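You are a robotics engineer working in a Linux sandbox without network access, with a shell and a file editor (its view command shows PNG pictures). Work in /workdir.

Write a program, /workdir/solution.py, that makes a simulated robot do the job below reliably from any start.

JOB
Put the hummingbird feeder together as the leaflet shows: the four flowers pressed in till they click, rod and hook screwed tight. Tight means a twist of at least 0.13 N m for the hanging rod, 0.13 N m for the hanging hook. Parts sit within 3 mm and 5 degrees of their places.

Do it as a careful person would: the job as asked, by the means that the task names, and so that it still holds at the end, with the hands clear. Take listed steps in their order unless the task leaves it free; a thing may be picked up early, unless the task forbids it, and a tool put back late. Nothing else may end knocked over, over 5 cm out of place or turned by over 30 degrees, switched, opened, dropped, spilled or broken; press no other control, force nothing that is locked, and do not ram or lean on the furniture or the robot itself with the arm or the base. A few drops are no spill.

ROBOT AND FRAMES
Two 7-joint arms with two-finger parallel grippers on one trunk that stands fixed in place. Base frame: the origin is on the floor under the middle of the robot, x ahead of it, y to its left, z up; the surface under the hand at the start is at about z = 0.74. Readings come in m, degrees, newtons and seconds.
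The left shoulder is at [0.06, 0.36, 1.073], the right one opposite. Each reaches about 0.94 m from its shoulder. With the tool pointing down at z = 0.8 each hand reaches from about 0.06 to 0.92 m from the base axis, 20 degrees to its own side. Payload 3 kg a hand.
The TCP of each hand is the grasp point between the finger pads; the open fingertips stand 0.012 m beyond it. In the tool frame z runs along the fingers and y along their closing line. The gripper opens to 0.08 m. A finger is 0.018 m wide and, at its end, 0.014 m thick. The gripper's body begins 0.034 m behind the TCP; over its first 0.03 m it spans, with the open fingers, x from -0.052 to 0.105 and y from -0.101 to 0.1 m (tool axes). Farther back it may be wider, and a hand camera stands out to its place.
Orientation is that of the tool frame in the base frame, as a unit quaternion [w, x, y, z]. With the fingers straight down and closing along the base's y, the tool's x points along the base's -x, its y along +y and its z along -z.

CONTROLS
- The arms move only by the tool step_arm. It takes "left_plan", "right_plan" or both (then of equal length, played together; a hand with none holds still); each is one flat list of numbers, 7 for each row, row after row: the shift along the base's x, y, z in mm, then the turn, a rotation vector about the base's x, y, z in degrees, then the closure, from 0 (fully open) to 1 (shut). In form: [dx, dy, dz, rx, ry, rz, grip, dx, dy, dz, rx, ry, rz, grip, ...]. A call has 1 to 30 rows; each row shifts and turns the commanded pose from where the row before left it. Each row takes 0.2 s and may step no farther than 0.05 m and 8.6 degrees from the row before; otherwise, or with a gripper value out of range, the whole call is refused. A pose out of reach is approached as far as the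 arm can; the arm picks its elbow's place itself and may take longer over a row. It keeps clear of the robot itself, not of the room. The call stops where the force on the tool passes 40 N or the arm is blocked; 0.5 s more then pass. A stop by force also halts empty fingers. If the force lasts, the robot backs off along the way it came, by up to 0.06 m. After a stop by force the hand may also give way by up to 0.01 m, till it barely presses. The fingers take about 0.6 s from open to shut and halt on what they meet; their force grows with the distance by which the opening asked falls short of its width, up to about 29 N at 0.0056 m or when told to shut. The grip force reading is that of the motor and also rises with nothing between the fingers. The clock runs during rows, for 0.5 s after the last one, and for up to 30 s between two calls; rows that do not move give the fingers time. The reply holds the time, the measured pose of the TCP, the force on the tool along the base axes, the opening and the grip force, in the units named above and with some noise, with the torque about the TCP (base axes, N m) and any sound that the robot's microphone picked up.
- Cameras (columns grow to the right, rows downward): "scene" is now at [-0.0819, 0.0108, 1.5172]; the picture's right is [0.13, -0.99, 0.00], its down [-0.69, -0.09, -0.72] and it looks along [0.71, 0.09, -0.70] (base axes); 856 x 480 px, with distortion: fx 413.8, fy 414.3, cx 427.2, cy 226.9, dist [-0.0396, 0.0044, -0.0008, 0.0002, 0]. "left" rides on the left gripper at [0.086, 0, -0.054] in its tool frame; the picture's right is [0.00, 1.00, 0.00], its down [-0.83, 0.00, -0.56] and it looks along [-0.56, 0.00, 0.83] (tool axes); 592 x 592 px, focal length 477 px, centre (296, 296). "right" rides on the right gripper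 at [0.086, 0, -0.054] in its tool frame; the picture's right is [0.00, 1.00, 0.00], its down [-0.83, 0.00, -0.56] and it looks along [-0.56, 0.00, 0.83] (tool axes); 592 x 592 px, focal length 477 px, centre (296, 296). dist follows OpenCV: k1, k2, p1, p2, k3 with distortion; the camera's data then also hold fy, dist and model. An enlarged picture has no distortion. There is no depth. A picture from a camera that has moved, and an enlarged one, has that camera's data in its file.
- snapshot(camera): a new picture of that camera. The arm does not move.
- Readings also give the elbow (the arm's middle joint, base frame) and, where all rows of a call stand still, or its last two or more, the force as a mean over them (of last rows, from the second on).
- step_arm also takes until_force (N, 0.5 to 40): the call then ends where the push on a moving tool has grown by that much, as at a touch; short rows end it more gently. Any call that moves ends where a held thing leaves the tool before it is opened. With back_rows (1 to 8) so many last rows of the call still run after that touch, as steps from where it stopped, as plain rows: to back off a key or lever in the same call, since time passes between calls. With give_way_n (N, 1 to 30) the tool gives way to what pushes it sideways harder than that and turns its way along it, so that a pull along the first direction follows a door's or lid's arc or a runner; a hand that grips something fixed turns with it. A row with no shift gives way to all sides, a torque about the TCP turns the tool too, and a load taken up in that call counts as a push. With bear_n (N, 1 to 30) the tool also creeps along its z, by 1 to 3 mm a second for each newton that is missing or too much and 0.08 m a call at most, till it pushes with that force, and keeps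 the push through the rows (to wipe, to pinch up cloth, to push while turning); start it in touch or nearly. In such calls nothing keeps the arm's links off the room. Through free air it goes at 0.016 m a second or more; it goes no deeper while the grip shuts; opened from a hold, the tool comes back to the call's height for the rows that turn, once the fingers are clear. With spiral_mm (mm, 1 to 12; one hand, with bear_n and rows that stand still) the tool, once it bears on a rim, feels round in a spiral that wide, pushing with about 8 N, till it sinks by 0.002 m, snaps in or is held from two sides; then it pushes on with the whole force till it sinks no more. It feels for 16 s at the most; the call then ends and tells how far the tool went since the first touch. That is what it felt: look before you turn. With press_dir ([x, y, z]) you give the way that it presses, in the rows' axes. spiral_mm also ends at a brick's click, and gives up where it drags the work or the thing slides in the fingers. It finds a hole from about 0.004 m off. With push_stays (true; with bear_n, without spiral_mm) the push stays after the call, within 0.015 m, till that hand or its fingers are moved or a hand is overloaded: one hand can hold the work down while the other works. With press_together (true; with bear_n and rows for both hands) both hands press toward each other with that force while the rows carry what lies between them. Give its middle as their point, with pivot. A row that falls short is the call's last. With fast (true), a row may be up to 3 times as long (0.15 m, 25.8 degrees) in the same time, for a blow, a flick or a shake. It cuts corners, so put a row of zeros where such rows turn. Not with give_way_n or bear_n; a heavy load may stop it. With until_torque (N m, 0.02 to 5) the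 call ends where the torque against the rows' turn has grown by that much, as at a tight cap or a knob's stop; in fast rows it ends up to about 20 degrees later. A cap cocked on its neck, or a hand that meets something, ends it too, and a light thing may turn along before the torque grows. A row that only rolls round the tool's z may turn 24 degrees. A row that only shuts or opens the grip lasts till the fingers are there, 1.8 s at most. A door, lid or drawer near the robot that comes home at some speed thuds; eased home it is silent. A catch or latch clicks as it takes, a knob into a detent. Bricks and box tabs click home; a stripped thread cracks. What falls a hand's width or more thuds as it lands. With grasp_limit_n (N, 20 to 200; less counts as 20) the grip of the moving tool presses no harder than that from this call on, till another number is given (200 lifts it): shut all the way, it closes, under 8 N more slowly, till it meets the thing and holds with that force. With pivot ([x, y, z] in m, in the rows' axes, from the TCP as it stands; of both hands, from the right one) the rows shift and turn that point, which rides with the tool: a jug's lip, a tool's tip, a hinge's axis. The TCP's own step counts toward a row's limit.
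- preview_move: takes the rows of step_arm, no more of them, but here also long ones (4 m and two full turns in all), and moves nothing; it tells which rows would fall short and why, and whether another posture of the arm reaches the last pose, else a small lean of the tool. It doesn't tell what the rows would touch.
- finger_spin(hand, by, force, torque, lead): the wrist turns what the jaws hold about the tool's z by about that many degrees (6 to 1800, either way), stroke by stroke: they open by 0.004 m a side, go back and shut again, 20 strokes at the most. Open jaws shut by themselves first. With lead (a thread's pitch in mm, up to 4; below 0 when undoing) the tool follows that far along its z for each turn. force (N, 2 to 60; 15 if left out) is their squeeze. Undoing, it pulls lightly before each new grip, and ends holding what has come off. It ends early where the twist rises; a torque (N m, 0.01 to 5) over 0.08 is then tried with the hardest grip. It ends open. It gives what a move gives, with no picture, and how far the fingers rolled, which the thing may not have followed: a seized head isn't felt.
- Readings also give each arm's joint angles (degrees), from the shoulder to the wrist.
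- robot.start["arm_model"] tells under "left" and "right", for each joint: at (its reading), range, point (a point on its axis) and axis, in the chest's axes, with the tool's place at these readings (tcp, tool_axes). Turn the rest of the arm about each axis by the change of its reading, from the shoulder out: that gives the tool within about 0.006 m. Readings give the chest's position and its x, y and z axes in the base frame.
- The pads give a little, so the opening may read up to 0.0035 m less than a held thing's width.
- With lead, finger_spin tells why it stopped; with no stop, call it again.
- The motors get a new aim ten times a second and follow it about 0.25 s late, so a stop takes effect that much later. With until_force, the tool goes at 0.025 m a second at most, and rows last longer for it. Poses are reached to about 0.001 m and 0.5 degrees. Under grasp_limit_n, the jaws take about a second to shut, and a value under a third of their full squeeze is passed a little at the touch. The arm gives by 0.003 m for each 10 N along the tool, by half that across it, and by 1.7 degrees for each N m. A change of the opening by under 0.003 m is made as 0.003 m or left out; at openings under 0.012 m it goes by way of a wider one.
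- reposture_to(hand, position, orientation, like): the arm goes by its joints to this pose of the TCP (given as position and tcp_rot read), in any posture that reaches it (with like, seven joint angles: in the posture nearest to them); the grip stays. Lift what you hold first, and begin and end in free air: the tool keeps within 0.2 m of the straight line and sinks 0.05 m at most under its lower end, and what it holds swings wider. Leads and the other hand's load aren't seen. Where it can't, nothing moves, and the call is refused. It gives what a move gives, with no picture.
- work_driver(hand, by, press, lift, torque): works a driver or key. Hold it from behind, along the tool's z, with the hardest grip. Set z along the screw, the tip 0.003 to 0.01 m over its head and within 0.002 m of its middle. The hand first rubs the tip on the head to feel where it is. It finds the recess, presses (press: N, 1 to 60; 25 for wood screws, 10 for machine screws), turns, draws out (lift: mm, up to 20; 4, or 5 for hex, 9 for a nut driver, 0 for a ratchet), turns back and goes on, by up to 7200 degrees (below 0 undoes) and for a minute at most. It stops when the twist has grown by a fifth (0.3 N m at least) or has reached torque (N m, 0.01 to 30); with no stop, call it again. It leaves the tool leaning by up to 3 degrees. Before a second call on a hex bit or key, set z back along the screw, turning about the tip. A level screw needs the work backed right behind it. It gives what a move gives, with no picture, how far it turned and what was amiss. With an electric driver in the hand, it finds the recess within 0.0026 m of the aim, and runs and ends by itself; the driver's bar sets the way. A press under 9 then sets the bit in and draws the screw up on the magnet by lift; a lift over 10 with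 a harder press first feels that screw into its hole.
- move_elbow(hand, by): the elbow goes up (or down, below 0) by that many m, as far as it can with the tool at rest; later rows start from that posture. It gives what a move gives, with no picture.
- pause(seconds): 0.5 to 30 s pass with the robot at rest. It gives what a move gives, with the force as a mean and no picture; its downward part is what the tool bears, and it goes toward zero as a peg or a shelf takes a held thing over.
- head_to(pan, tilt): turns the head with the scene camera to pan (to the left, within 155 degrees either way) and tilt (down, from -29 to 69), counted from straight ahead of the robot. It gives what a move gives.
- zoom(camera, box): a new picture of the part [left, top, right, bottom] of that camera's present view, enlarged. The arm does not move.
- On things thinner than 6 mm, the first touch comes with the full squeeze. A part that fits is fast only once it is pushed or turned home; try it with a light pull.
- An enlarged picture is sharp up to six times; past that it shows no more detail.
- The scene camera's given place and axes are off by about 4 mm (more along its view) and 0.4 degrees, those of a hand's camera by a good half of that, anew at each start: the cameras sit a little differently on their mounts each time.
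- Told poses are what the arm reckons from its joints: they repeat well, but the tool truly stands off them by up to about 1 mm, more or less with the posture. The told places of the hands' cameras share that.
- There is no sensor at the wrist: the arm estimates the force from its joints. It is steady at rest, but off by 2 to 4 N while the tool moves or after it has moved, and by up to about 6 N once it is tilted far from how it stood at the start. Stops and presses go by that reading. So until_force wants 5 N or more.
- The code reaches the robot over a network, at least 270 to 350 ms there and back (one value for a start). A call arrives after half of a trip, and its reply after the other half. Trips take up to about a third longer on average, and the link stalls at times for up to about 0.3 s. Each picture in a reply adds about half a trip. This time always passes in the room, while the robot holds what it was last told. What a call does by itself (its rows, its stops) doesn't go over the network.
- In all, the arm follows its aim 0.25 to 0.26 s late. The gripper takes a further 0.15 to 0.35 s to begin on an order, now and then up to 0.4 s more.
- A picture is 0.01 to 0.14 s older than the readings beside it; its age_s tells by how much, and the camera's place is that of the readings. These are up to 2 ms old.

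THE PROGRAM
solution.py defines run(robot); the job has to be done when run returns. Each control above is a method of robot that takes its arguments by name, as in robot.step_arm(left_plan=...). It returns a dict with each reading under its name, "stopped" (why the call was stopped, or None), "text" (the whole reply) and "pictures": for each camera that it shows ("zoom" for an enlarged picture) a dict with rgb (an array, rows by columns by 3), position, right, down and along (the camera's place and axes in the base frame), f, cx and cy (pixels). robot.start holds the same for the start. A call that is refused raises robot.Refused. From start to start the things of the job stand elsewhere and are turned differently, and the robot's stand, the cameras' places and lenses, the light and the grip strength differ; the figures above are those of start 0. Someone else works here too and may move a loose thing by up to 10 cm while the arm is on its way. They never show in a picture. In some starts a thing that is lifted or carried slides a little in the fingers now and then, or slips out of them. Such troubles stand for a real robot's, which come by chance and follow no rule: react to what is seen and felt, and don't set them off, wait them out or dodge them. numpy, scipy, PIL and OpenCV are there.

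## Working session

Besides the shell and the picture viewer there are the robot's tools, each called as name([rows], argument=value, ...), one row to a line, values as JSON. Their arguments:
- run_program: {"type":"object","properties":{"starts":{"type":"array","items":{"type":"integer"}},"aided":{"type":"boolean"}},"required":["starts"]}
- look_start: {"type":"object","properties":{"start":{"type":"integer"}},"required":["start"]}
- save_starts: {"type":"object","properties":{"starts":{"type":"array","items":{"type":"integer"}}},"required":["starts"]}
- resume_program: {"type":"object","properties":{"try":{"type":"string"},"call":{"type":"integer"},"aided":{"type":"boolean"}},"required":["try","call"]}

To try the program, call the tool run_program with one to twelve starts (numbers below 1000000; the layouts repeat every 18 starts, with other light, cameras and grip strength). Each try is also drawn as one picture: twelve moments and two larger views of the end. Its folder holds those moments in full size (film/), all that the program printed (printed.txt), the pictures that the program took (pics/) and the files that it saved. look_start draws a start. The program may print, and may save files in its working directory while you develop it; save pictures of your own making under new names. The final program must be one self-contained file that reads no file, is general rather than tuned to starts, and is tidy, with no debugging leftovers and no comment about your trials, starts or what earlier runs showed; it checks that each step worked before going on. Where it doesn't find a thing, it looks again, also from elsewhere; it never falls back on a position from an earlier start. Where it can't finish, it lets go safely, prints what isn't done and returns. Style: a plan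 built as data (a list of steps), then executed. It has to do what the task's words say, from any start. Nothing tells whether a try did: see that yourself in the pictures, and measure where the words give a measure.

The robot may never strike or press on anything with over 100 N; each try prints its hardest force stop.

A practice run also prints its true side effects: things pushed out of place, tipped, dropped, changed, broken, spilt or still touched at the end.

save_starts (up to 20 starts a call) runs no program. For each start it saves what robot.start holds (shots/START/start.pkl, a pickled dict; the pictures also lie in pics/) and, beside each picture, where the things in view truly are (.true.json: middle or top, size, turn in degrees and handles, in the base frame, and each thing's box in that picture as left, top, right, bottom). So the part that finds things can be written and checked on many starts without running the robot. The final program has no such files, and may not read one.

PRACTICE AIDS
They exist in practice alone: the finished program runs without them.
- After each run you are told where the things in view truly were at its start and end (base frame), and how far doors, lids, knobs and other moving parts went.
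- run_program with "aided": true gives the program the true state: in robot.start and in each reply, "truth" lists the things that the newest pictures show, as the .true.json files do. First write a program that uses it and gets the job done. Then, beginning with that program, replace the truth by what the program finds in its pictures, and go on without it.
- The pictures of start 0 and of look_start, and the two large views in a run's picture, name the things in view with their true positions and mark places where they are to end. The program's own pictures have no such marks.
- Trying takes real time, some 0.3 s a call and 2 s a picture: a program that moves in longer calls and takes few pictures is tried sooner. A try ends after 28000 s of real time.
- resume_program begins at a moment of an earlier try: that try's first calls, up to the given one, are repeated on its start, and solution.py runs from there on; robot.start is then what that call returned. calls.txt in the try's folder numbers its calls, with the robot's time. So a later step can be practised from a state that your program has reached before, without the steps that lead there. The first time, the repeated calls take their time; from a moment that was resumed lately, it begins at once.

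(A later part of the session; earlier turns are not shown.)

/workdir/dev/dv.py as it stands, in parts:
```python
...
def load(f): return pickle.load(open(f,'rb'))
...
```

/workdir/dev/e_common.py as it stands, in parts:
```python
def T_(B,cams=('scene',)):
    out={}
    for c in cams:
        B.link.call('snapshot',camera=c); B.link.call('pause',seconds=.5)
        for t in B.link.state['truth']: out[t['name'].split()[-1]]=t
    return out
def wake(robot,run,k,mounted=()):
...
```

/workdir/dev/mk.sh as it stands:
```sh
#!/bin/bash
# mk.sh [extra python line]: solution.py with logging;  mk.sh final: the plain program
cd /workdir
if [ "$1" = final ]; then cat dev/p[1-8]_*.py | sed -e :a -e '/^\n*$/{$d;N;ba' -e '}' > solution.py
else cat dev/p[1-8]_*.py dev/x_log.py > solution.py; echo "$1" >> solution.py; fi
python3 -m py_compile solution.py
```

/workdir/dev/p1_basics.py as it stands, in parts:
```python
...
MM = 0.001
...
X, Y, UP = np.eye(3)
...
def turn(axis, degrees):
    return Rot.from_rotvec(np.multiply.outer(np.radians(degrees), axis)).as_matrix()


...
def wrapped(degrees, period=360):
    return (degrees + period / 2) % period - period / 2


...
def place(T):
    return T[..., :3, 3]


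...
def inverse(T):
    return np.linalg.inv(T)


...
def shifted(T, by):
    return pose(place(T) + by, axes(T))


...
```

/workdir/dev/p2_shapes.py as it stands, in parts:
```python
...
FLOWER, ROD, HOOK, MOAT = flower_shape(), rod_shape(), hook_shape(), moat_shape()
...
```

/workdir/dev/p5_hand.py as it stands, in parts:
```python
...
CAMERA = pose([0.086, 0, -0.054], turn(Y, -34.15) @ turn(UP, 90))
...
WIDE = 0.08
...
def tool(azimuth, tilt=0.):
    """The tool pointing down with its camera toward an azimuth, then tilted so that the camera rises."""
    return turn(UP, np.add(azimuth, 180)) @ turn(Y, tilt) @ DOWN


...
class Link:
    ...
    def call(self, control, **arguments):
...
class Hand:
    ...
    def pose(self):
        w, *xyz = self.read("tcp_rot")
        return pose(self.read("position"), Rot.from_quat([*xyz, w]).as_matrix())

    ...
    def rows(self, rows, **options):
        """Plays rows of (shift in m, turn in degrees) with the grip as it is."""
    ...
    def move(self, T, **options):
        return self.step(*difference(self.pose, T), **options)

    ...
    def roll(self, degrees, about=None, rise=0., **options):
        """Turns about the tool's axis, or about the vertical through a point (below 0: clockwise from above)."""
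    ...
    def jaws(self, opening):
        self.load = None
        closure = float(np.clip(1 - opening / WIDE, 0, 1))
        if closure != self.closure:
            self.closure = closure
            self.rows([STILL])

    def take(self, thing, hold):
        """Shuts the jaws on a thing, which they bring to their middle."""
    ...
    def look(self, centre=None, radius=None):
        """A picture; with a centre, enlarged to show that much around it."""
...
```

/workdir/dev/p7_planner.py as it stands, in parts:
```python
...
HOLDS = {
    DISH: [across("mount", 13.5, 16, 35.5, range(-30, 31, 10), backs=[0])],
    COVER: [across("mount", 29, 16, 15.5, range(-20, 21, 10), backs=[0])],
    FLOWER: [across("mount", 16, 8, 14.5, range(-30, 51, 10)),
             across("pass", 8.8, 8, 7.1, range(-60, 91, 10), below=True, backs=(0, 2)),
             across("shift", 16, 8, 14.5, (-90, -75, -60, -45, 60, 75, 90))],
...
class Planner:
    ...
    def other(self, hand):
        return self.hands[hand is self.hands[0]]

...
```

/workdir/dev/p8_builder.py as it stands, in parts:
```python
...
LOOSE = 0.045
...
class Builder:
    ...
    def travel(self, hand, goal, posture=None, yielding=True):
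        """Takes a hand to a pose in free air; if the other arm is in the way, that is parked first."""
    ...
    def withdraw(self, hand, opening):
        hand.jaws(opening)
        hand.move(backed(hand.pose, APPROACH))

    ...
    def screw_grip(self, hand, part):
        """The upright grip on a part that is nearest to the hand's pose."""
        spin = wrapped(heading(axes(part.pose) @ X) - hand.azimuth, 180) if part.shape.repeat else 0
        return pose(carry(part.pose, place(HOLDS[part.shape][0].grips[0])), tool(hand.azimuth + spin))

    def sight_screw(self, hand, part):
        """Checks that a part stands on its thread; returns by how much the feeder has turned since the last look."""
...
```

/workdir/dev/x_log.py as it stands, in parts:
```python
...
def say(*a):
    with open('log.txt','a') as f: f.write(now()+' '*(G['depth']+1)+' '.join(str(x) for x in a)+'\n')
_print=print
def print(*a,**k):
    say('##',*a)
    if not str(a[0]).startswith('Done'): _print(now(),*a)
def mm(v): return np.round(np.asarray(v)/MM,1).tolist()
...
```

```bash
cd /workdir; cut -c14-220 $(ls -d runs/* | tail -1)/log.txt
```

```text
 travel left -> [508.2, 369.8, 855.7] t26 az100 q[-8, 9, 2, 145, 49, 35, -129]
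 sight right rod 0.73 moved(tool) [-0.6, 0.3, 0.1] 0.5deg [550.2, 124.0, 791.9] t0.5 h136
 start      az   40.0 cover 153.0 dish 50.0 rod-dish 87.0 hook-rod 24.0 at [551.0, 125.0] Tz 0.09 0.09 F [0.3, 0.9, 1.1] open 45.1 z 889.5 
 free 0.05  az   28.4 cover 153.0 dish 50.0 rod-dish 87.0 hook-rod 24.0 at [551.0, 125.0] Tz 0.03 0.04 F [-0.5, 0.6, 1.0] open 45.1 z 889.3 
   ~ step_arm right {'until_torque': 0.05} stopped in row 3 (right hand): the torque grew by the amount asked F [0.4, 1.2, 2.0] at [549.9, 123.7, 889.2]
 free 0.05  az   23.5 cover 153.0 dish 50.0 rod-dish 87.0 hook-rod 24.0 at [551.0, 125.0] Tz -0.07 -0.07 F [0.4, 1.2, 2.0] open 45.1 z 889.2 STOP
 free 0.1   az   11.8 cover 153.0 dish 50.0 rod-dish 87.0 hook-rod 24.0 at [551.0, 125.0] Tz -0.02 -0.03 F [0.3, 2.0, 1.3] open 45.1 z 889.3 
   ~ step_arm right {'until_torque': 0.03} stopped in row 2 (right hand): the torque grew by the amount asked F [-0.2, 0.1, 1.0] at [550.1, 123.7, 889.3]
 free 0.03  az   11.2 cover 153.0 dish 50.0 rod-dish 87.0 hook-rod 24.0 at [551.0, 125.0] Tz 0.03 0.03 F [-0.2, 0.1, 1.0] open 45.1 z 889.2 STOP
 free None  az   -0.5 cover 153.0 dish 50.0 rod-dish 87.0 hook-rod 24.0 at [551.0, 125.0] Tz 0.03 0.03 F [0.2, 0.9, 0.9] open 45.1 z 888.9 
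 free None  az  -12.5 cover 153.0 dish 50.0 rod-dish 87.0 hook-rod 24.0 at [551.0, 125.0] Tz -0.03 -0.04 F [-0.3, 0.4, 1.3] open 45.1 z 889.6 
 sight right rod 0.64 moved(tool) [0.5, 0.4, 0.1] 0.4deg [550.4, 123.9, 791.8] t0.4 h122
 at         az   30.0 cover 153.0 dish 50.0 rod-dish 87.0 hook-rod 24.0 at [551.0, 125.0] Tz 0.0 0.0 F [-0.3, -0.3, -0.1] open 45.1 z 890.1 
 take rod -> 19.8
 shut       az   30.0 cover 153.0 dish 50.0 rod-dish 87.0 hook-rod 24.0 at [551.0, 124.0] Tz 0.01 -0.03 F [-0.5, -0.6, 0.1] open 19.8 z 890.1 
 bear 7     az   30.0 cover 153.0 dish 50.0 rod-dish 87.0 hook-rod 24.0 at [551.0, 124.0] Tz -0.03 0.0 F [-2.4, -3.2, 7.4] open 19.8 z 890.0 
 turn 7     az   14.4 cover 138.0 dish 35.0 rod-dish 87.0 hook-rod 39.0 at [552.0, 124.0] Tz -0.03 0.01 F [-1.3, -0.4, 8.3] open 19.8 z 889.4 
 turn 7     az   -1.9 cover 122.0 dish 20.0 rod-dish 86.0 hook-rod 55.0 at [552.0, 124.0] Tz 0.06 0.02 F [0.6, 0.0, 6.2] open 19.8 z 888.8 
 turn 7     az  -17.9 cover 106.0 dish 4.0 rod-dish 86.0 hook-rod 71.0 at [552.0, 123.0] Tz 0.08 0.15 F [-0.8, -1.2, 6.2] open 19.8 z 888.3 
 turn 7     az  -33.4 cover 91.0 dish -11.0 rod-dish 86.0 hook-rod 86.0 at [552.0, 123.0] Tz 0.02 0.03 F [0.0, 1.7, 6.9] open 19.8 z 887.6 
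 turn 7     az  -49.5 cover 75.0 dish -27.0 rod-dish 86.0 hook-rod 102.0 at [551.0, 124.0] Tz 0.09 0.07 F [-2.5, -1.4, 8.5] open 19.8 z 887.2 
 turn 7     az  -65.7 cover 59.0 dish -43.0 rod-dish 85.0 hook-rod 119.0 at [551.0, 123.0] Tz 0.09 -0.02 F [-2.3, 0.7, 9.8] open 19.8 z 886.9 
 sight right rod 0.57 moved(tool) [-2.8, 1.1, -1.5] 0.1deg [549.4, 121.3, 790.1] t0.2 h26
 at         az   29.9 cover 59.0 dish -43.0 rod-dish 85.0 hook-rod 119.0 at [551.0, 123.0] Tz -0.02 -0.03 F [-1.4, -0.4, 1.2] open 44.9 z 888.2 
 take rod -> 19.8
 shut       az   29.9 cover 59.0 dish -43.0 rod-dish 85.0 hook-rod 119.0 at [551.0, 123.0] Tz -0.01 -0.02 F [-1.5, 0.1, 1.1] open 19.8 z 888.0 
 bear 15    az   29.8 cover 59.0 dish -43.0 rod-dish 85.0 hook-rod 119.0 at [551.0, 123.0] Tz -0.04 -0.06 F [-5.4, -4.8, 14.7] open 19.8 z 888.0 
 turn 15    az   14.4 cover 49.0 dish -53.0 rod-dish 85.0 hook-rod 129.0 at [552.0, 123.0] Tz 0.08 0.0 F [-1.0, 0.1, 14.0] open 19.8 z 886.9 
 turn 15    az   -1.9 cover 37.0 dish -65.0 rod-dish 81.0 hook-rod 145.0 at [552.0, 123.0] Tz 0.11 -0.19 F [-3.3, -0.6, 16.7] open 19.8 z 886.8 
 turn 15    az  -17.9 cover 22.0 dish -80.0 rod-dish 81.0 hook-rod 160.0 at [552.0, 122.0] Tz 0.19 0.02 F [-1.1, -1.0, 13.1] open 19.8 z 886.8 
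 turn 15    az  -33.8 cover 8.0 dish -94.0 rod-dish 80.0 hook-rod 175.0 at [553.0, 122.0] Tz 0.16 0.12 F [-1.2, 0.3, 14.2] open 19.8 z 886.8 
 turn 15    az  -49.8 cover -7.0 dish -109.0 rod-dish 80.0 hook-rod -170.0 at [552.0, 122.0] Tz 0.16 -0.05 F [-1.5, -1.6, 15.6] open 19.8 z 886.8 
 turn 15    az  -65.9 cover -19.0 dish -122.0 rod-dish 80.0 hook-rod -157.0 at [552.0, 121.0] Tz 0.18 0.01 F [0.4, 1.5, 12.1] open 20.0 z 886.9 
 sight right rod 0.55 moved(tool) [-2.4, 2.3, -1.7] 0.2deg [551.0, 119.8, 790.7] t0.3 h-69
 at         az   30.0 cover -20.0 dish -122.0 rod-dish 80.0 hook-rod -157.0 at [552.0, 121.0] Tz -0.07 -0.08 F [-0.2, 2.1, 0.4] open 45.1 z 888.5 
 take rod -> 19.8
 shut       az   30.0 cover -20.0 dish -122.0 rod-dish 80.0 hook-rod -157.0 at [552.0, 120.0] Tz -0.03 0.0 F [-0.4, 1.7, 0.8] open 19.8 z 888.5 
 bear 22    az   30.1 cover -20.0 dish -123.0 rod-dish 80.0 hook-rod -156.0 at [552.0, 121.0] Tz 0.06 0.07 F [-6.4, -4.3, 19.7] open 19.8 z 886.9 
 turn 22    az   14.2 cover -33.0 dish -135.0 rod-dish 79.0 hook-rod -143.0 at [553.0, 122.0] Tz 0.31 0.21 F [-2.0, -0.7, 21.9] open 19.8 z 886.8 
 turn 22    az   -2.1 cover -42.0 dish -145.0 rod-dish 79.0 hook-rod -133.0 at [553.0, 123.0] Tz 0.44 0.3 F [-1.9, -0.4, 22.1] open 20.0 z 886.9 
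 turn 22    az  -17.9 cover -42.0 dish -144.0 rod-dish 78.0 hook-rod -133.0 at [553.0, 123.0] Tz 0.07 -0.06 F [-0.3, 0.0, 22.7] open 19.8 z 887.0 
 turn 22    az  -33.8 cover -52.0 dish -154.0 rod-dish 79.0 hook-rod -124.0 at [554.0, 122.0] Tz 0.44 0.08 F [-2.1, 0.8, 23.5] open 19.8 z 887.0 
 turn 22    az  -49.5 cover -61.0 dish -163.0 rod-dish 78.0 hook-rod -114.0 at [553.0, 123.0] Tz 0.04 -0.05 F [-0.7, 1.4, 22.2] open 20.0 z 887.0 
 turn 22    az  -65.9 cover -61.0 dish -163.0 rod-dish 78.0 hook-rod -114.0 at [553.0, 123.0] Tz 0.12 -0.04 F [-1.0, -0.1, 22.9] open 19.8 z 887.0 
   ~ step_arm right {} stops so far: 1, the hardest at 40 N | stopped in row 2 (right hand): the force on the tool passed its limit at 40 N (the readings are from after the  F [0.1, 1.2, 1.2] at [553.1, 122.
 sight right rod 0.65 moved(tool) [-1.5, 0.1, -1.6] 0.9deg [552.8, 124.2, 790.8] t0.3 h-179
 at         az  -75.9 cover -61.0 dish -163.0 rod-dish 78.0 hook-rod -114.0 at [553.0, 123.0] Tz 0.06 0.04 F [-0.4, 0.2, 0.7] open 44.9 z 888.8 
 take rod -> 19.8
 shut       az  -75.8 cover -61.0 dish -163.0 rod-dish 78.0 hook-rod -114.0 at [553.0, 123.0] Tz 0.03 0.03 F [-1.4, -0.1, 0.8] open 19.8 z 888.8 
 bear 30    az  -75.5 cover -62.0 dish -165.0 rod-dish 78.0 hook-rod -112.0 at [555.0, 125.0] Tz 0.22 0.04 F [-5.6, -6.4, 29.4] open 20.0 z 887.1 
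 turn 30    az  -91.9 cover -68.0 dish -171.0 rod-dish 77.0 hook-rod -105.0 at [556.0, 126.0] Tz 0.27 -0.02 F [-2.8, -0.7, 28.3] open 20.2 z 886.9 
 turn 30    az -107.8 cover -69.0 dish -171.0 rod-dish 77.0 hook-rod -105.0 at [556.0, 126.0] Tz 0.08 -0.03 F [2.3, 2.6, 29.1] open 19.8 z 886.9 
 turn 30    az -124.0 cover -70.0 dish -172.0 rod-dish 76.0 hook-rod -103.0 at [556.0, 126.0] Tz 0.34 0.04 F [0.6, 0.1, 29.1] open 20.2 z 887.0 
 turn 30    az -139.8 cover -70.0 dish -172.0 rod-dish 76.0 hook-rod -103.0 at [556.0, 126.0] Tz -0.03 -0.15 F [-1.2, -1.7, 28.1] open 19.8 z 887.0 
 turn 30    az -155.8 cover -73.0 dish -175.0 rod-dish 76.0 hook-rod -100.0 at [555.0, 126.0] Tz 0.27 0.02 F [-1.5, -0.7, 32.7] open 20.2 z 887.0 
 turn 30    az -172.1 cover -73.0 dish -175.0 rod-dish 76.0 hook-rod -100.0 at [555.0, 126.0] Tz 0.11 -0.09 F [0.6, -1.2, 29.1] open 19.8 z 887.0 
 open       az -172.1 cover -73.0 dish -175.0 rod-dish 76.0 hook-rod -100.0 at [555.0, 126.0] Tz 0.01 0.0 F [-0.6, 0.1, 30.4] open 44.9 z 887.0 
```

```bash
cd /workdir; cat >> dev/e_common.py <<'E'
def side_hook(B,hand):
    w=B.other(hand); c=place(B.scene.feeder[0].pose); az=100*w.side; R=tool(az,10-44)
    eye=c+UP*.15+turn(UP,az)@turn(Y,-10)@X*.38
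    w.jaws(WIDE); B.travel(w,pose(eye-R@place(CAMERA),R),yielding=False)
PICS=[]
def tellh(B,hand,tag,r=None,pic=True):
    r=r or B.link.call('pause',seconds=.5); w=B.other(hand)
    t=T_(B,(w.name,))
    y={k:t[k]['yaw'] if k in t else np.nan for k in ('hook','rod','cover','dish')}
    h=t.get('hook',dict(centre=[0,0,0],tilt=None))
    say(f"{tag:10s} az {hand.azimuth:6.1f} hook {mm(h['centre'])} t{h['tilt']} y{y['hook']} cover {y['cover']} rod-dish {wrapped(y['rod']-y['dish'])} hook-rod {wrapped(y['hook']-y['rod'])} at {mm(t['cover']['centre'])[:2]} Tz",r[hand.name+'_wrist_torque'][2],'F',r[hand.name+'_force'],f'open {hand.opening/MM:.1f} tcp {mm(place(hand.pose))}', 'STOP' if r['stopped'] else '')
    if pic:
        v=w.look(np.r_[t['cover']['centre'][:2],.94],.05); im=cv2.resize(np.uint8(255*(np.clip(v.rgb[:,:,::-1],0,255)/255.)**0.8),(300,300))
        cv2.putText(im,f'{len(PICS)} {tag}',(4,14),0,.5,(0,255,255)); PICS.append(im); P=PICS+[0*im]*(-len(PICS)%5)
        cv2.imwrite('side.jpg',np.vstack([np.hstack(P[i:i+5]) for i in range(0,len(P),5)]))
E
cat > dev/e3.py <<'E'
def run(robot):
  try:
    B=wake(robot,'030_start1',8); hand=B.hands[1]; part=next(t for t in B.scene.loose if t.shape is HOOK); B.scene.loose.remove(part)
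    part.pose=pose([.5447,.147,.9161],turn(UP,-5)); hand.closure=1.; hand.load,hand.hold,hand.seat=part,HOLDS[HOOK][0],inverse(hand.pose)@part.pose
    side_hook(B,hand); tellh(B,hand,'inserted')
    tellh(B,hand,'started',hand.roll(-np.clip(hand.spare - 15, 5, 230), about=place(part.pose), bear_n=7, press_dir=[0, 0, -1]))
    B.scene.feeder.append(part); B.withdraw(hand,LOOSE); tellh(B,hand,'let go')
    hand.roll(180); B.sight_screw(hand,part); hand.move(shifted(B.screw_grip(hand,part),UP*5*MM))
    for i in range(4):
        hand.move(B.screw_grip(hand, part)); hand.take(part, HOLDS[HOOK][0]); tellh(B,hand,'shut')
        tellh(B,hand,'turned',hand.roll(-(225 if hand.spare>240 else 135), bear_n=7))
        hand.jaws(LOOSE); tellh(B,hand,'open'); tellh(B,hand,'back',hand.roll(180, rise=8 * MM)); B.sight_screw(hand, part)
  except SystemExit: pass
  except Exception: _print(traceback.format_exc()[-900:])
LIMIT=9999
E
dev/mk.sh "$(cat dev/e_common.py dev/e3.py)"
```

```text
(no output)
```

resume_program(try="030_start1", call=486, aided=true)

```text
start 1: the program ran to its end; ended at 985 s after 111 calls; force stops 0; side effects: none; picture: runs/033_start1/film.png
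truly, at the start (base frame, m): nectar dish middle [0.787, 0.116, 0.772], turned -88.0 degrees; feeder cover middle [0.655, 0.334, 0.752], turned -101.0 degrees; ant moat middle [0.767, -0.073, 0.76], turned -90.0 degrees; feeder flower middle [0.678, 0.029, 0.753], turned 14.0 degrees; feeder flower middle [0.638, -0.12, 0.751], turned 171.0 degrees; feeder flower middle [0.827, -0.26, 0.751], turned 171.0 degrees; feeder flower middle [0.641, -0.163, 0.751], turned -82.0 degrees; hanging rod middle [0.767, -0.135, 0.812], turned -90.0 degrees; hanging hook middle [0.671, -0.219, 0.778], turned -43.0 degrees; feeder parts board middle [0.735, -0.135, 0.753], turned -90.0 degrees
truly, at the end (base frame, m): nectar dish middle [0.543, 0.149, 0.772], turned 3.0 degrees; feeder cover middle [0.543, 0.15, 0.78], turned 49.0 degrees; ant moat middle [0.542, 0.149, 0.899], turned -139.0 degrees; feeder flower middle [0.509, 0.11, 0.781], turned -101.0 degrees; feeder flower middle [0.582, 0.116, 0.781], turned 139.0 degrees; feeder flower middle [0.504, 0.184, 0.781], turned -12.0 degrees; feeder flower middle [0.577, 0.189, 0.781], turned 169.0 degrees; hanging rod middle [0.543, 0.149, 0.857], turned 111.0 degrees; hanging hook middle [0.543, 0.149, 0.945], turned -148.0 degrees; feeder parts board middle [0.735, -0.135, 0.753], turned -90.0 degrees
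```

```bash
cd /workdir; d=$(ls -d runs/* | tail -1); cut -c14-240 $d/log.txt; cp $d/side.jpg v.jpg
```

```text
 travel left -> [498.8, 415.7, 959.5] t34 az100 q[-8, -4, -9, 143, 42, 55, -127]
 inserted   az   -4.7 hook [545.0, 147.0, 947.0] t0 y-5.0 cover 62.0 rod-dish 108.0 hook-rod -129.0 at [546.0, 147.0] Tz -0.03 F [1.5, -1.1, 1.4] open 4.0 tcp [551.0, 146.4, 969.4] 
 started    az  125.1 hook [544.0, 148.0, 946.0] t0 y125.0 cover 57.0 rod-dish 108.0 hook-rod 6.0 at [544.0, 149.0] Tz 0.02 F [0.3, -0.9, 7.3] open 4.0 tcp [540.5, 152.3, 969.1] 
 let go     az  125.1 hook [544.0, 148.0, 946.0] t0 y125.0 cover 57.0 rod-dish 108.0 hook-rod 6.0 at [544.0, 149.0] Tz 0.04 F [0.4, 0.4, 1.1] open 45.0 tcp [537.4, 156.1, 1014.7] 
 sight right hook 0.91 moved(tool) [-0.8, -0.1, 0.5] 1.0deg [543.4, 148.2, 915.2] t0.9 h124
 take hook -> 3.7
 shut       az  -55.4 hook [543.0, 147.0, 946.0] t0 y125.0 cover 57.0 rod-dish 109.0 hook-rod 6.0 at [544.0, 148.0] Tz -0.06 F [2.5, -0.2, 3.4] open 3.7 tcp [543.3, 147.6, 969.2] 
 turned     az  169.4 hook [543.0, 149.0, 946.0] t0 y-11.0 cover 55.0 rod-dish 109.0 hook-rod -129.0 at [544.0, 149.0] Tz 0.02 F [-0.4, 1.3, 4.9] open 3.4 tcp [543.5, 148.4, 968.7] 
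 open       az  169.3 hook [543.0, 149.0, 946.0] t0 y-11.0 cover 55.0 rod-dish 109.0 hook-rod -129.0 at [544.0, 149.0] Tz 0.07 F [0.1, 0.5, 0.7] open 45.0 tcp [543.4, 148.4, 968.8] 
 back       az  -10.6 hook [543.0, 149.0, 946.0] t0 y-11.0 cover 55.0 rod-dish 109.0 hook-rod -129.0 at [544.0, 149.0] Tz -0.06 F [1.6, -0.6, 0.2] open 45.0 tcp [542.7, 147.8, 974.1] 
 sight right hook 0.82 moved(tool) [-1.4, 0.1, -0.2] 1.7deg [542.3, 148.7, 915.1] t1.1 h-12
 take hook -> 4.0
 shut       az  -12.3 hook [543.0, 149.0, 946.0] t0 y-13.0 cover 55.0 rod-dish 109.0 hook-rod -131.0 at [544.0, 149.0] Tz 0.09 F [0.4, 0.2, 1.6] open 4.0 tcp [542.9, 148.7, 968.7] 
 turned     az -147.2 hook [544.0, 149.0, 946.0] t0 y-147.0 cover 55.0 rod-dish 108.0 hook-rod 96.0 at [544.0, 150.0] Tz 0.09 F [2.7, 0.0, 5.8] open 3.4 tcp [543.8, 149.0, 968.4] 
 open       az -147.1 hook [544.0, 149.0, 946.0] t0 y-147.0 cover 55.0 rod-dish 108.0 hook-rod 96.0 at [544.0, 150.0] Tz -0.01 F [1.8, -0.8, 1.4] open 44.6 tcp [543.8, 149.0, 968.4] 
 back       az   32.7 hook [544.0, 149.0, 946.0] t0 y-147.0 cover 55.0 rod-dish 108.0 hook-rod 96.0 at [544.0, 150.0] Tz 0.26 F [0.0, 0.4, 1.1] open 44.6 tcp [543.1, 149.0, 973.5] 
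 sight right hook 0.88 moved(tool) [-0.6, -0.2, 0.1] 1.0deg [543.1, 148.6, 915.1] t0.9 h-147
 take hook -> 3.7
 shut       az   33.0 hook [544.0, 149.0, 946.0] t0 y-147.0 cover 55.0 rod-dish 108.0 hook-rod 96.0 at [544.0, 150.0] Tz 0.22 F [-0.4, 1.7, 0.8] open 3.7 tcp [542.9, 148.5, 968.5] 
 turned     az  167.9 hook [542.0, 149.0, 945.0] t0 y-12.0 cover 51.0 rod-dish 109.0 hook-rod -125.0 at [543.0, 149.0] Tz 0.05 F [0.2, -1.3, 7.6] open 3.4 tcp [543.4, 148.5, 967.9] 
 open       az  167.8 hook [542.0, 149.0, 945.0] t0 y-12.0 cover 51.0 rod-dish 109.0 hook-rod -125.0 at [543.0, 149.0] Tz 0.03 F [0.1, -0.7, 1.3] open 44.6 tcp [543.5, 148.4, 968.2] 
 back       az  -12.0 hook [542.0, 149.0, 945.0] t0 y-12.0 cover 51.0 rod-dish 109.0 hook-rod -125.0 at [543.0, 149.0] Tz 0.06 F [1.0, 0.2, 0.2] open 44.6 tcp [542.9, 148.1, 972.4] 
 sight right hook 0.83 moved(tool) [-0.8, 0.1, 0.3] 1.0deg [541.7, 148.6, 914.2] t1.1 h-13
 take hook -> 3.4
 shut       az  -13.0 hook [542.0, 149.0, 945.0] t0 y-13.0 cover 50.0 rod-dish 108.0 hook-rod -125.0 at [542.0, 150.0] Tz 0.27 F [-0.2, 0.3, 0.2] open 3.4 tcp [541.7, 149.5, 968.0] 
 turned     az -148.2 hook [542.0, 149.0, 945.0] t0 y-148.0 cover 49.0 rod-dish 108.0 hook-rod 101.0 at [543.0, 150.0] Tz -0.08 F [1.9, 0.5, 6.9] open 3.4 tcp [542.5, 148.9, 967.8] 
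 open       az -148.3 hook [543.0, 149.0, 945.0] t0 y-148.0 cover 49.0 rod-dish 108.0 hook-rod 101.0 at [543.0, 150.0] Tz 0.07 F [0.4, -0.7, 1.3] open 45.0 tcp [542.6, 148.9, 967.7] 
 back       az   31.7 hook [543.0, 149.0, 945.0] t0 y-148.0 cover 49.0 rod-dish 108.0 hook-rod 101.0 at [543.0, 150.0] Tz 0.08 F [0.7, -1.1, 3.1] open 45.0 tcp [541.9, 149.2, 972.4] 
 sight right hook 0.88 moved(tool) [0.0, -0.1, 0.2] 1.1deg [542.2, 148.5, 913.9] t0.6 h-148
```

View /workdir/v.jpg

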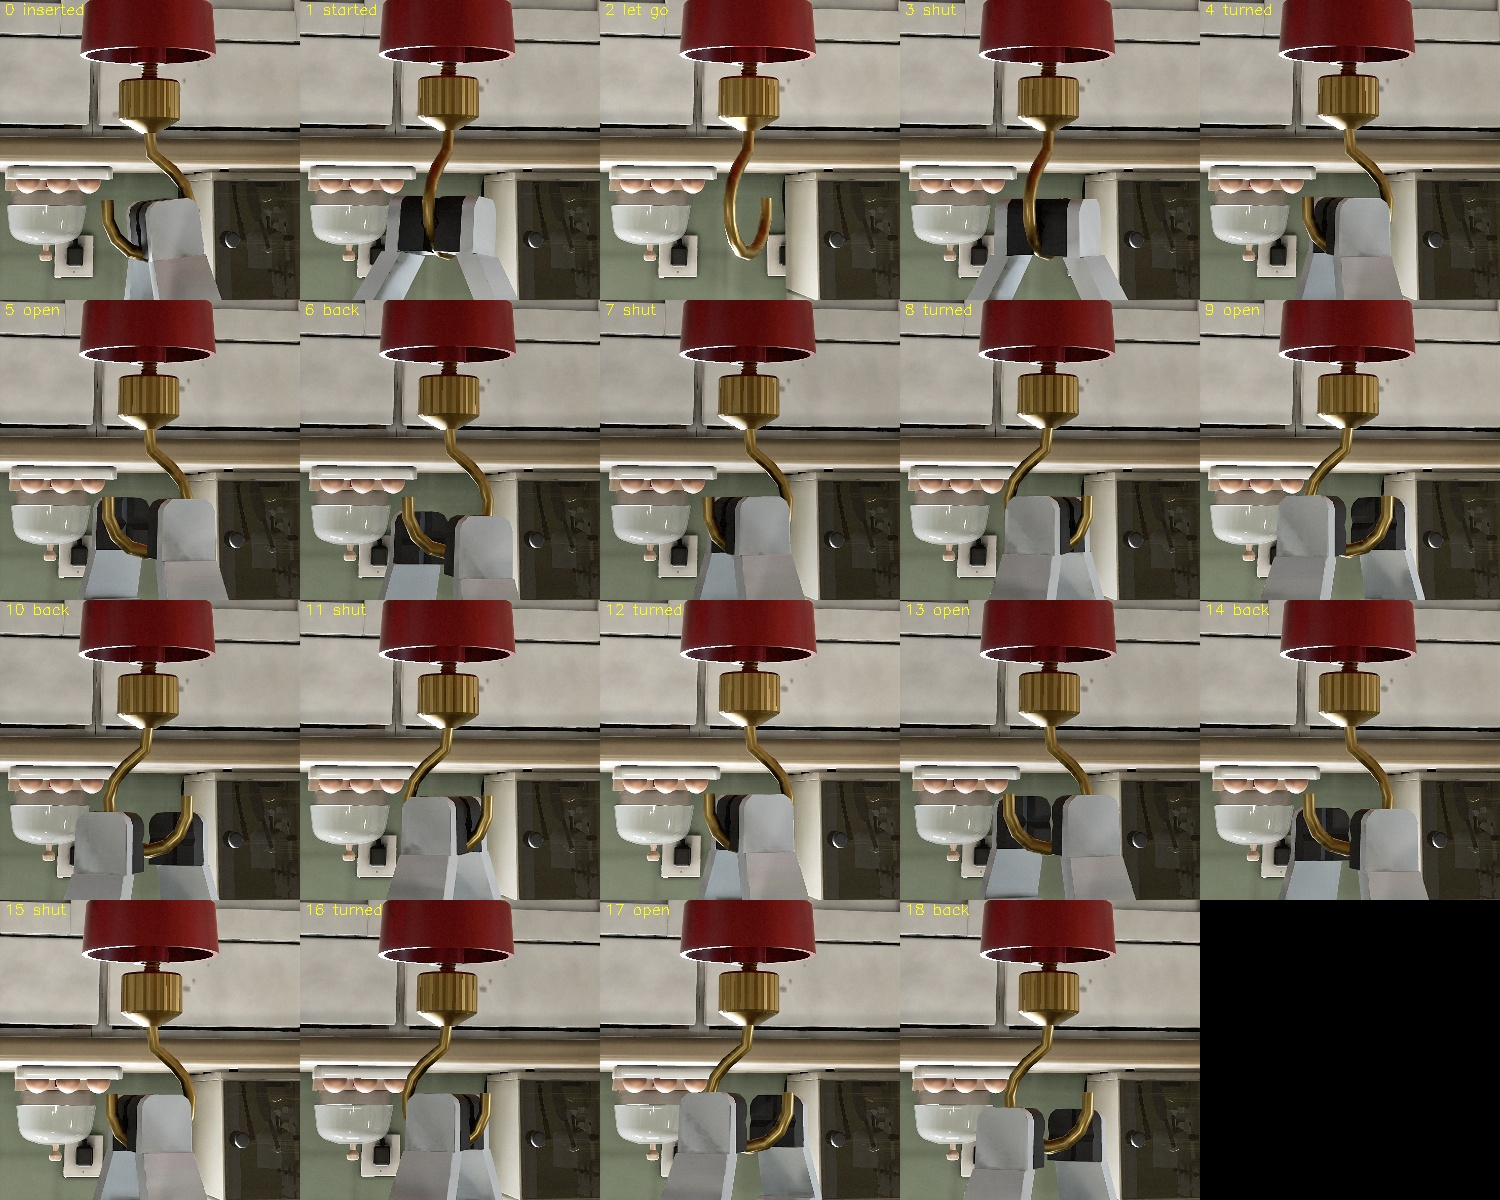

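```bash
cd /workdir; ls runs/030_start1/pics | grep -E '^5[3-7]' | grep png | tr '\n' ' '; sed -n '503,512p' runs/030_start1/calls.txt | tr '\n' ';'; ls runs/030_start1/film; python3 - <<'E'
import cv2,numpy as np,glob,json
fs=sorted(glob.glob('runs/030_start1/pics/*.png'))
import os
for f in fs:
    j=json.load(open(f[:-4]+'.json'))
    if int(os.path.basename(f)[:3])>555 and int(os.path.basename(f)[:3])<580: print(os.path.basename(f),np.round(j['position'],3))
E
```

```text
530_right.png 531_zoom.png 544_zoom.png 545_right.png 552_zoom.png 553_right.png 560_zoom.png 564_left.png 565_right.png 566_zoom.png 567_zoom.png 568_zoom.png 569_zoom.png 570_zoom.png 571_zoom.png 572_zoom.png 573_zoom.png 574_zoom.png 575_zoom.png 503 884.5 s snapshot;504 886.2 s step_arm;505 888.5 s step_arm;506 891.1 s step_arm;507 893.6 s step_arm;508 896.5 s step_arm;509 897.0 s zoom;510 898.9 s step_arm;511 902.8 s reposture_to;512 905.6 s reposture_to;00_0s.png
01_49s.png
02_84s.png
03_131s.png
04_182s.png
05_284s.png
06_380s.png
07_552s.png
08_651s.png
09_799s.png
10_894s.png
11_1004s.png
560_zoom.png [0.615 0.194 1.032]
564_left.png [0.546 0.118 1.17 ]
565_right.png [ 0.546 -0.318  1.17 ]
566_zoom.png [0.546 0.118 1.17 ]
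567_zoom.png [ 0.546 -0.318  1.17 ]
568_zoom.png [0.546 0.118 1.17 ]
569_zoom.png [ 0.546 -0.318  1.17 ]
570_zoom.png [0.546 0.118 1.17 ]
571_zoom.png [ 0.546 -0.318  1.17 ]
572_zoom.png [0.546 0.118 1.17 ]
573_zoom.png [ 0.546 -0.318  1.17 ]
574_zoom.png [0.546 0.118 1.17 ]
575_zoom.png [ 0.546 -0.318  1.17 ]
```

```bash
cd /workdir; python3 - <<'E'
import cv2,numpy as np
d='runs/030_start1/'
r=lambda n:cv2.resize(cv2.imread(d+'pics/'+n),(500,500))
f=cv2.imread(d+'film/10_894s.png'); print(f.shape)
h,w=f.shape[:2]
f=cv2.resize(f[h//4:h*3//4,w//2-h//4:w//2+h//4],(500,500),interpolation=cv2.INTER_CUBIC)
cv2.imwrite('v.png',np.vstack([np.hstack([r('560_zoom.png'),f,r('553_right.png')]),np.hstack([r('564_left.png'),r('565_right.png'),r('574_zoom.png')])]))
E
```

```text
(400, 640, 3)
```

View /workdir/v.png

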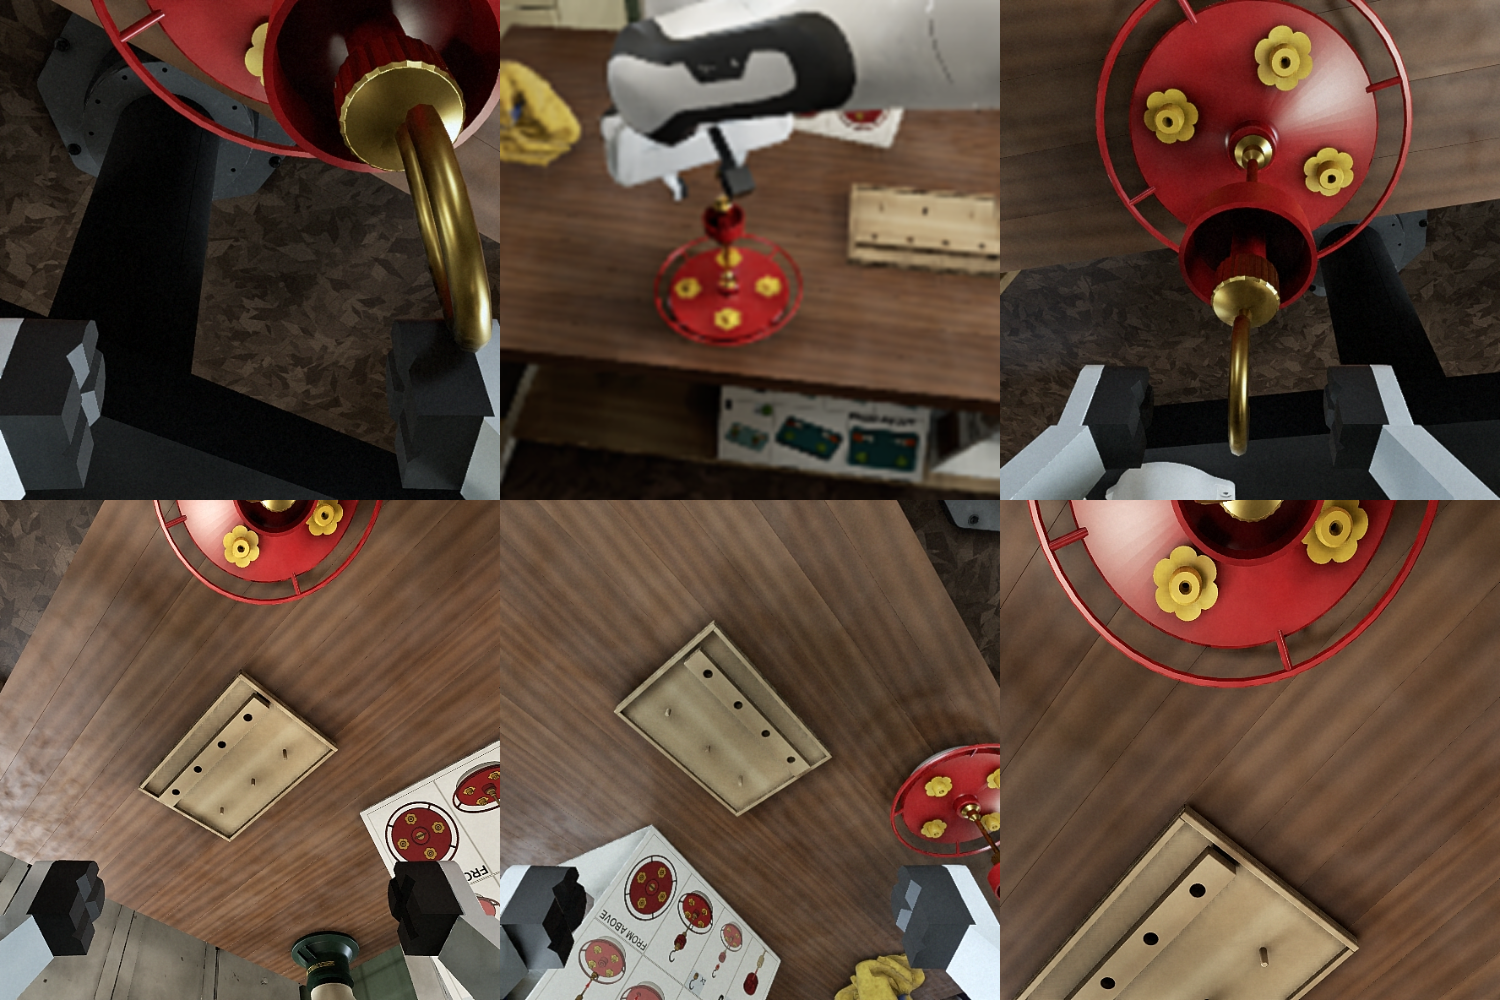

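```bash
cd /workdir; cat > dev/e3.py <<'E'
def run(robot):
  try:
    B=wake(robot,'030_start1',8); hand=B.hands[1]; part=next(t for t in B.scene.loose if t.shape is HOOK); B.scene.loose.remove(part)
    part.pose=pose([.5447,.147,.9161],turn(UP,-5)); hand.closure=1.; hand.load,hand.hold,hand.seat=part,HOLDS[HOOK][0],inverse(hand.pose)@part.pose
    side_hook(B,hand)
    hand.roll(-np.clip(hand.spare - 15, 5, 230), about=place(part.pose), bear_n=7, press_dir=[0, 0, -1])
    B.scene.feeder.append(part); B.withdraw(hand,LOOSE)
    hand.roll(180); B.sight_screw(hand,part); hand.move(shifted(B.screw_grip(hand,part),UP*5*MM))
    def back():
        hand.jaws(LOOSE); s=B.sight_screw(hand, part)
        if hand.spare<170: hand.roll(180, rise=8 * MM)
        return s
    for i in range(16):
        hand.move(B.screw_grip(hand, part)); hand.take(part, HOLDS[HOOK][0])
        r=hand.roll(-min(hand.spare-30,200), bear_n=7); s=back(); tellh(B,hand,f'stroke {s}',r,False)
        if abs(s)>8: break
    for F in (15,22,30):
        hand.move(B.screw_grip(hand, part)); hand.take(part, HOLDS[HOOK][0]); tellh(B,hand,'shut')
        for i in range(4):
            tellh(B,hand,f'turn {F}',hand.rows([(0*X,-UP*5)]*4,bear_n=F))
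        tellh(B,hand,f'open {back()}')
  except SystemExit: pass
  except Exception: _print(traceback.format_exc()[-900:])
LIMIT=9999
E
dev/mk.sh "$(cat dev/e_common.py dev/e3.py)"
```

```text
(no output)
```

resume_program(try="030_start1", call=486, aided=true)

```text
start 1: the program ran to its end; ended at 881 s after 21 calls; force stops 0; side effects: none; picture: runs/034_start1/film.png
truly, at the start (base frame, m): nectar dish middle [0.787, 0.116, 0.772], turned -88.0 degrees; feeder cover middle [0.655, 0.334, 0.752], turned -101.0 degrees; ant moat middle [0.767, -0.073, 0.76], turned -90.0 degrees; feeder flower middle [0.678, 0.029, 0.753], turned 14.0 degrees; feeder flower middle [0.638, -0.12, 0.751], turned 171.0 degrees; feeder flower middle [0.827, -0.26, 0.751], turned 171.0 degrees; feeder flower middle [0.641, -0.163, 0.751], turned -82.0 degrees; hanging rod middle [0.767, -0.135, 0.812], turned -90.0 degrees; hanging hook middle [0.671, -0.219, 0.778], turned -43.0 degrees; feeder parts board middle [0.735, -0.135, 0.753], turned -90.0 degrees
truly, at the end (base frame, m): nectar dish middle [0.543, 0.146, 0.772], turned 9.0 degrees; feeder cover middle [0.544, 0.146, 0.78], turned 55.0 degrees; ant moat middle [0.543, 0.145, 0.899], turned -133.0 degrees; feeder flower middle [0.514, 0.104, 0.781], turned -95.0 degrees; feeder flower middle [0.586, 0.116, 0.781], turned 145.0 degrees; feeder flower middle [0.501, 0.176, 0.781], turned -6.0 degrees; feeder flower middle [0.573, 0.189, 0.781], turned 175.0 degrees; hanging rod middle [0.543, 0.146, 0.857], turned 117.0 degrees; hanging hook middle [0.543, 0.146, 0.946], turned -42.0 degrees; feeder parts board middle [0.735, -0.135, 0.753], turned -90.0 degrees
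lution.py", line 1972, in run
    r=hand.roll(-min(hand.spare-30,200), bear_n=7); s=back(); tellh(B,hand,f'stroke {s}',r,False)
                                                      ~~~~^^
  File "solution.py", line 1967, in back
    hand.jaws(LOOSE); s=B.sight_screw(hand, part)
                        ~~~~~~~~~~~~~^^^^^^^^^^^^
  File "solution.py", line 1678, in sight_screw
    self.sight(hand, part, (2, 2, 1, 1, 1, 8), [part.pose @ pose(R=turn(UP, spin)) for spin in (0, -15, 15)])
    ~~~~~~~~~~^^^^^^^^^^^^^^^^^^^^^^^^^^^^^^^^^^^^^^^^^^^^^^^^^^^^^^^^^^^^^^^^^^^^^^^^^^^^^^^^^^^^^^^^^^^^^^^
  File "solution.py", line 1859, in sight
    try: _sight(self,hand,thing,doubt,starts)
         ~~~~~~^^^^^^^^^^^^^^^^^^^^^^^^^^^^^^
  File "solution.py", line 1391, in sight
    raise Trouble(f"the {thing.shape.name} is not where it should be")
<run_path>.Trouble: the hook is not where it should be
```

```bash
cd /workdir; d=$(ls -d runs/* | tail -1); grep -v 'take hook' $d/log.txt | cut -c14-240; cp $d/side.jpg v.jpg
```

```text
 travel left -> [498.2, 415.3, 959.5] t34 az100 q[-8, -4, -9, 143, 42, 55, -127]
 sight right hook 0.88 moved(tool) [-0.7, -0.2, 0.5] 1.4deg [545.4, 146.8, 915.0] t1.2 h124
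 sight right hook 0.11 moved(tool) [-0.1, -1.4, -0.1] 0.3deg [547.0, 146.0, 915.5] t0.4 h-37cp: cannot stat 'runs/034_start1/side.jpg': No such file or directory
```

View /workdir/v.jpg

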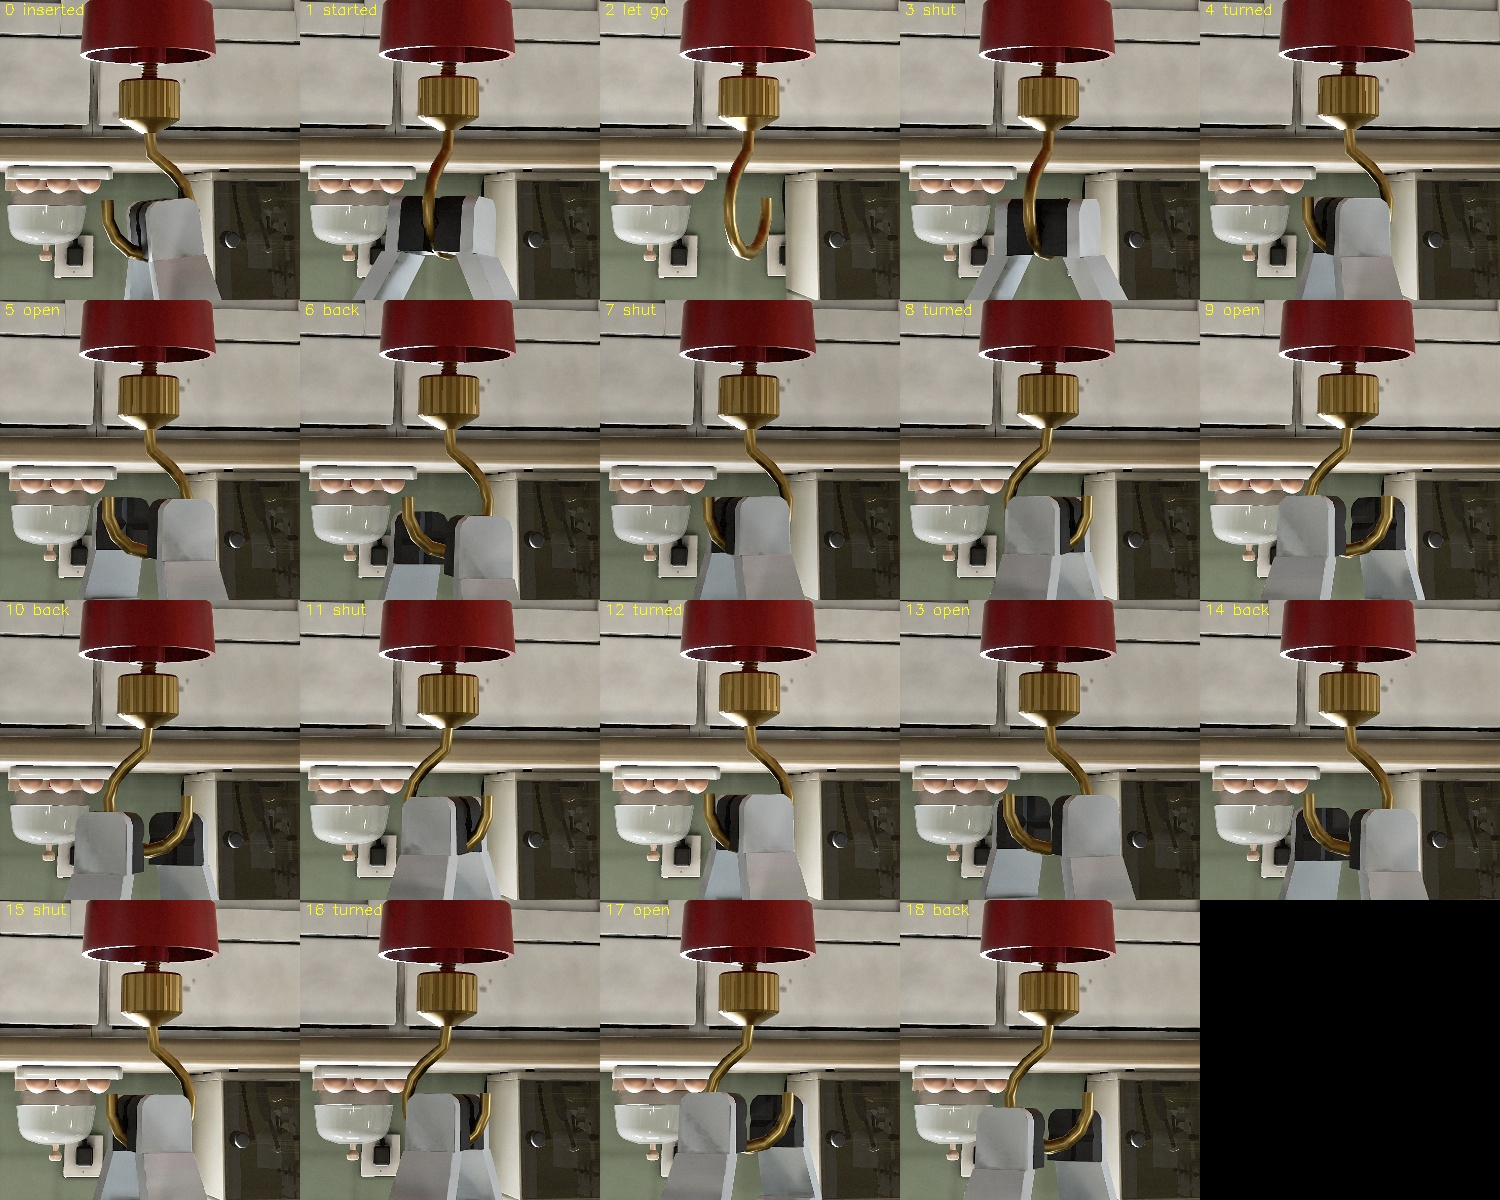

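```bash
cd /workdir; cat runs/034_start1/calls.txt | tail -22 | tr '\n' ';'; python3 - <<'E'
import cv2,numpy as np,glob
fs=sorted(glob.glob('runs/034_start1/v0*.jpg'))
cv2.imwrite('v.png',np.hstack([cv2.imread(f) for f in fs]))
E
```

```text
486 843.6 s step_arm;487 844.9 s pause;488 845.3 s snapshot;489 846.9 s pause;490 847.4 s snapshot;491 848.9 s pause;492 849.3 s snapshot;493 850.8 s pause;494 851.9 s step_arm;495 854.2 s reposture_to;496 861.1 s step_arm;497 863.8 s step_arm;498 865.6 s step_arm;499 868.3 s step_arm;500 868.7 s zoom;501 869.4 s snapshot;502 871.4 s step_arm;503 872.9 s step_arm;504 874.5 s step_arm;505 877.7 s step_arm;506 880.4 s step_arm;507 880.9 s zoom;
```

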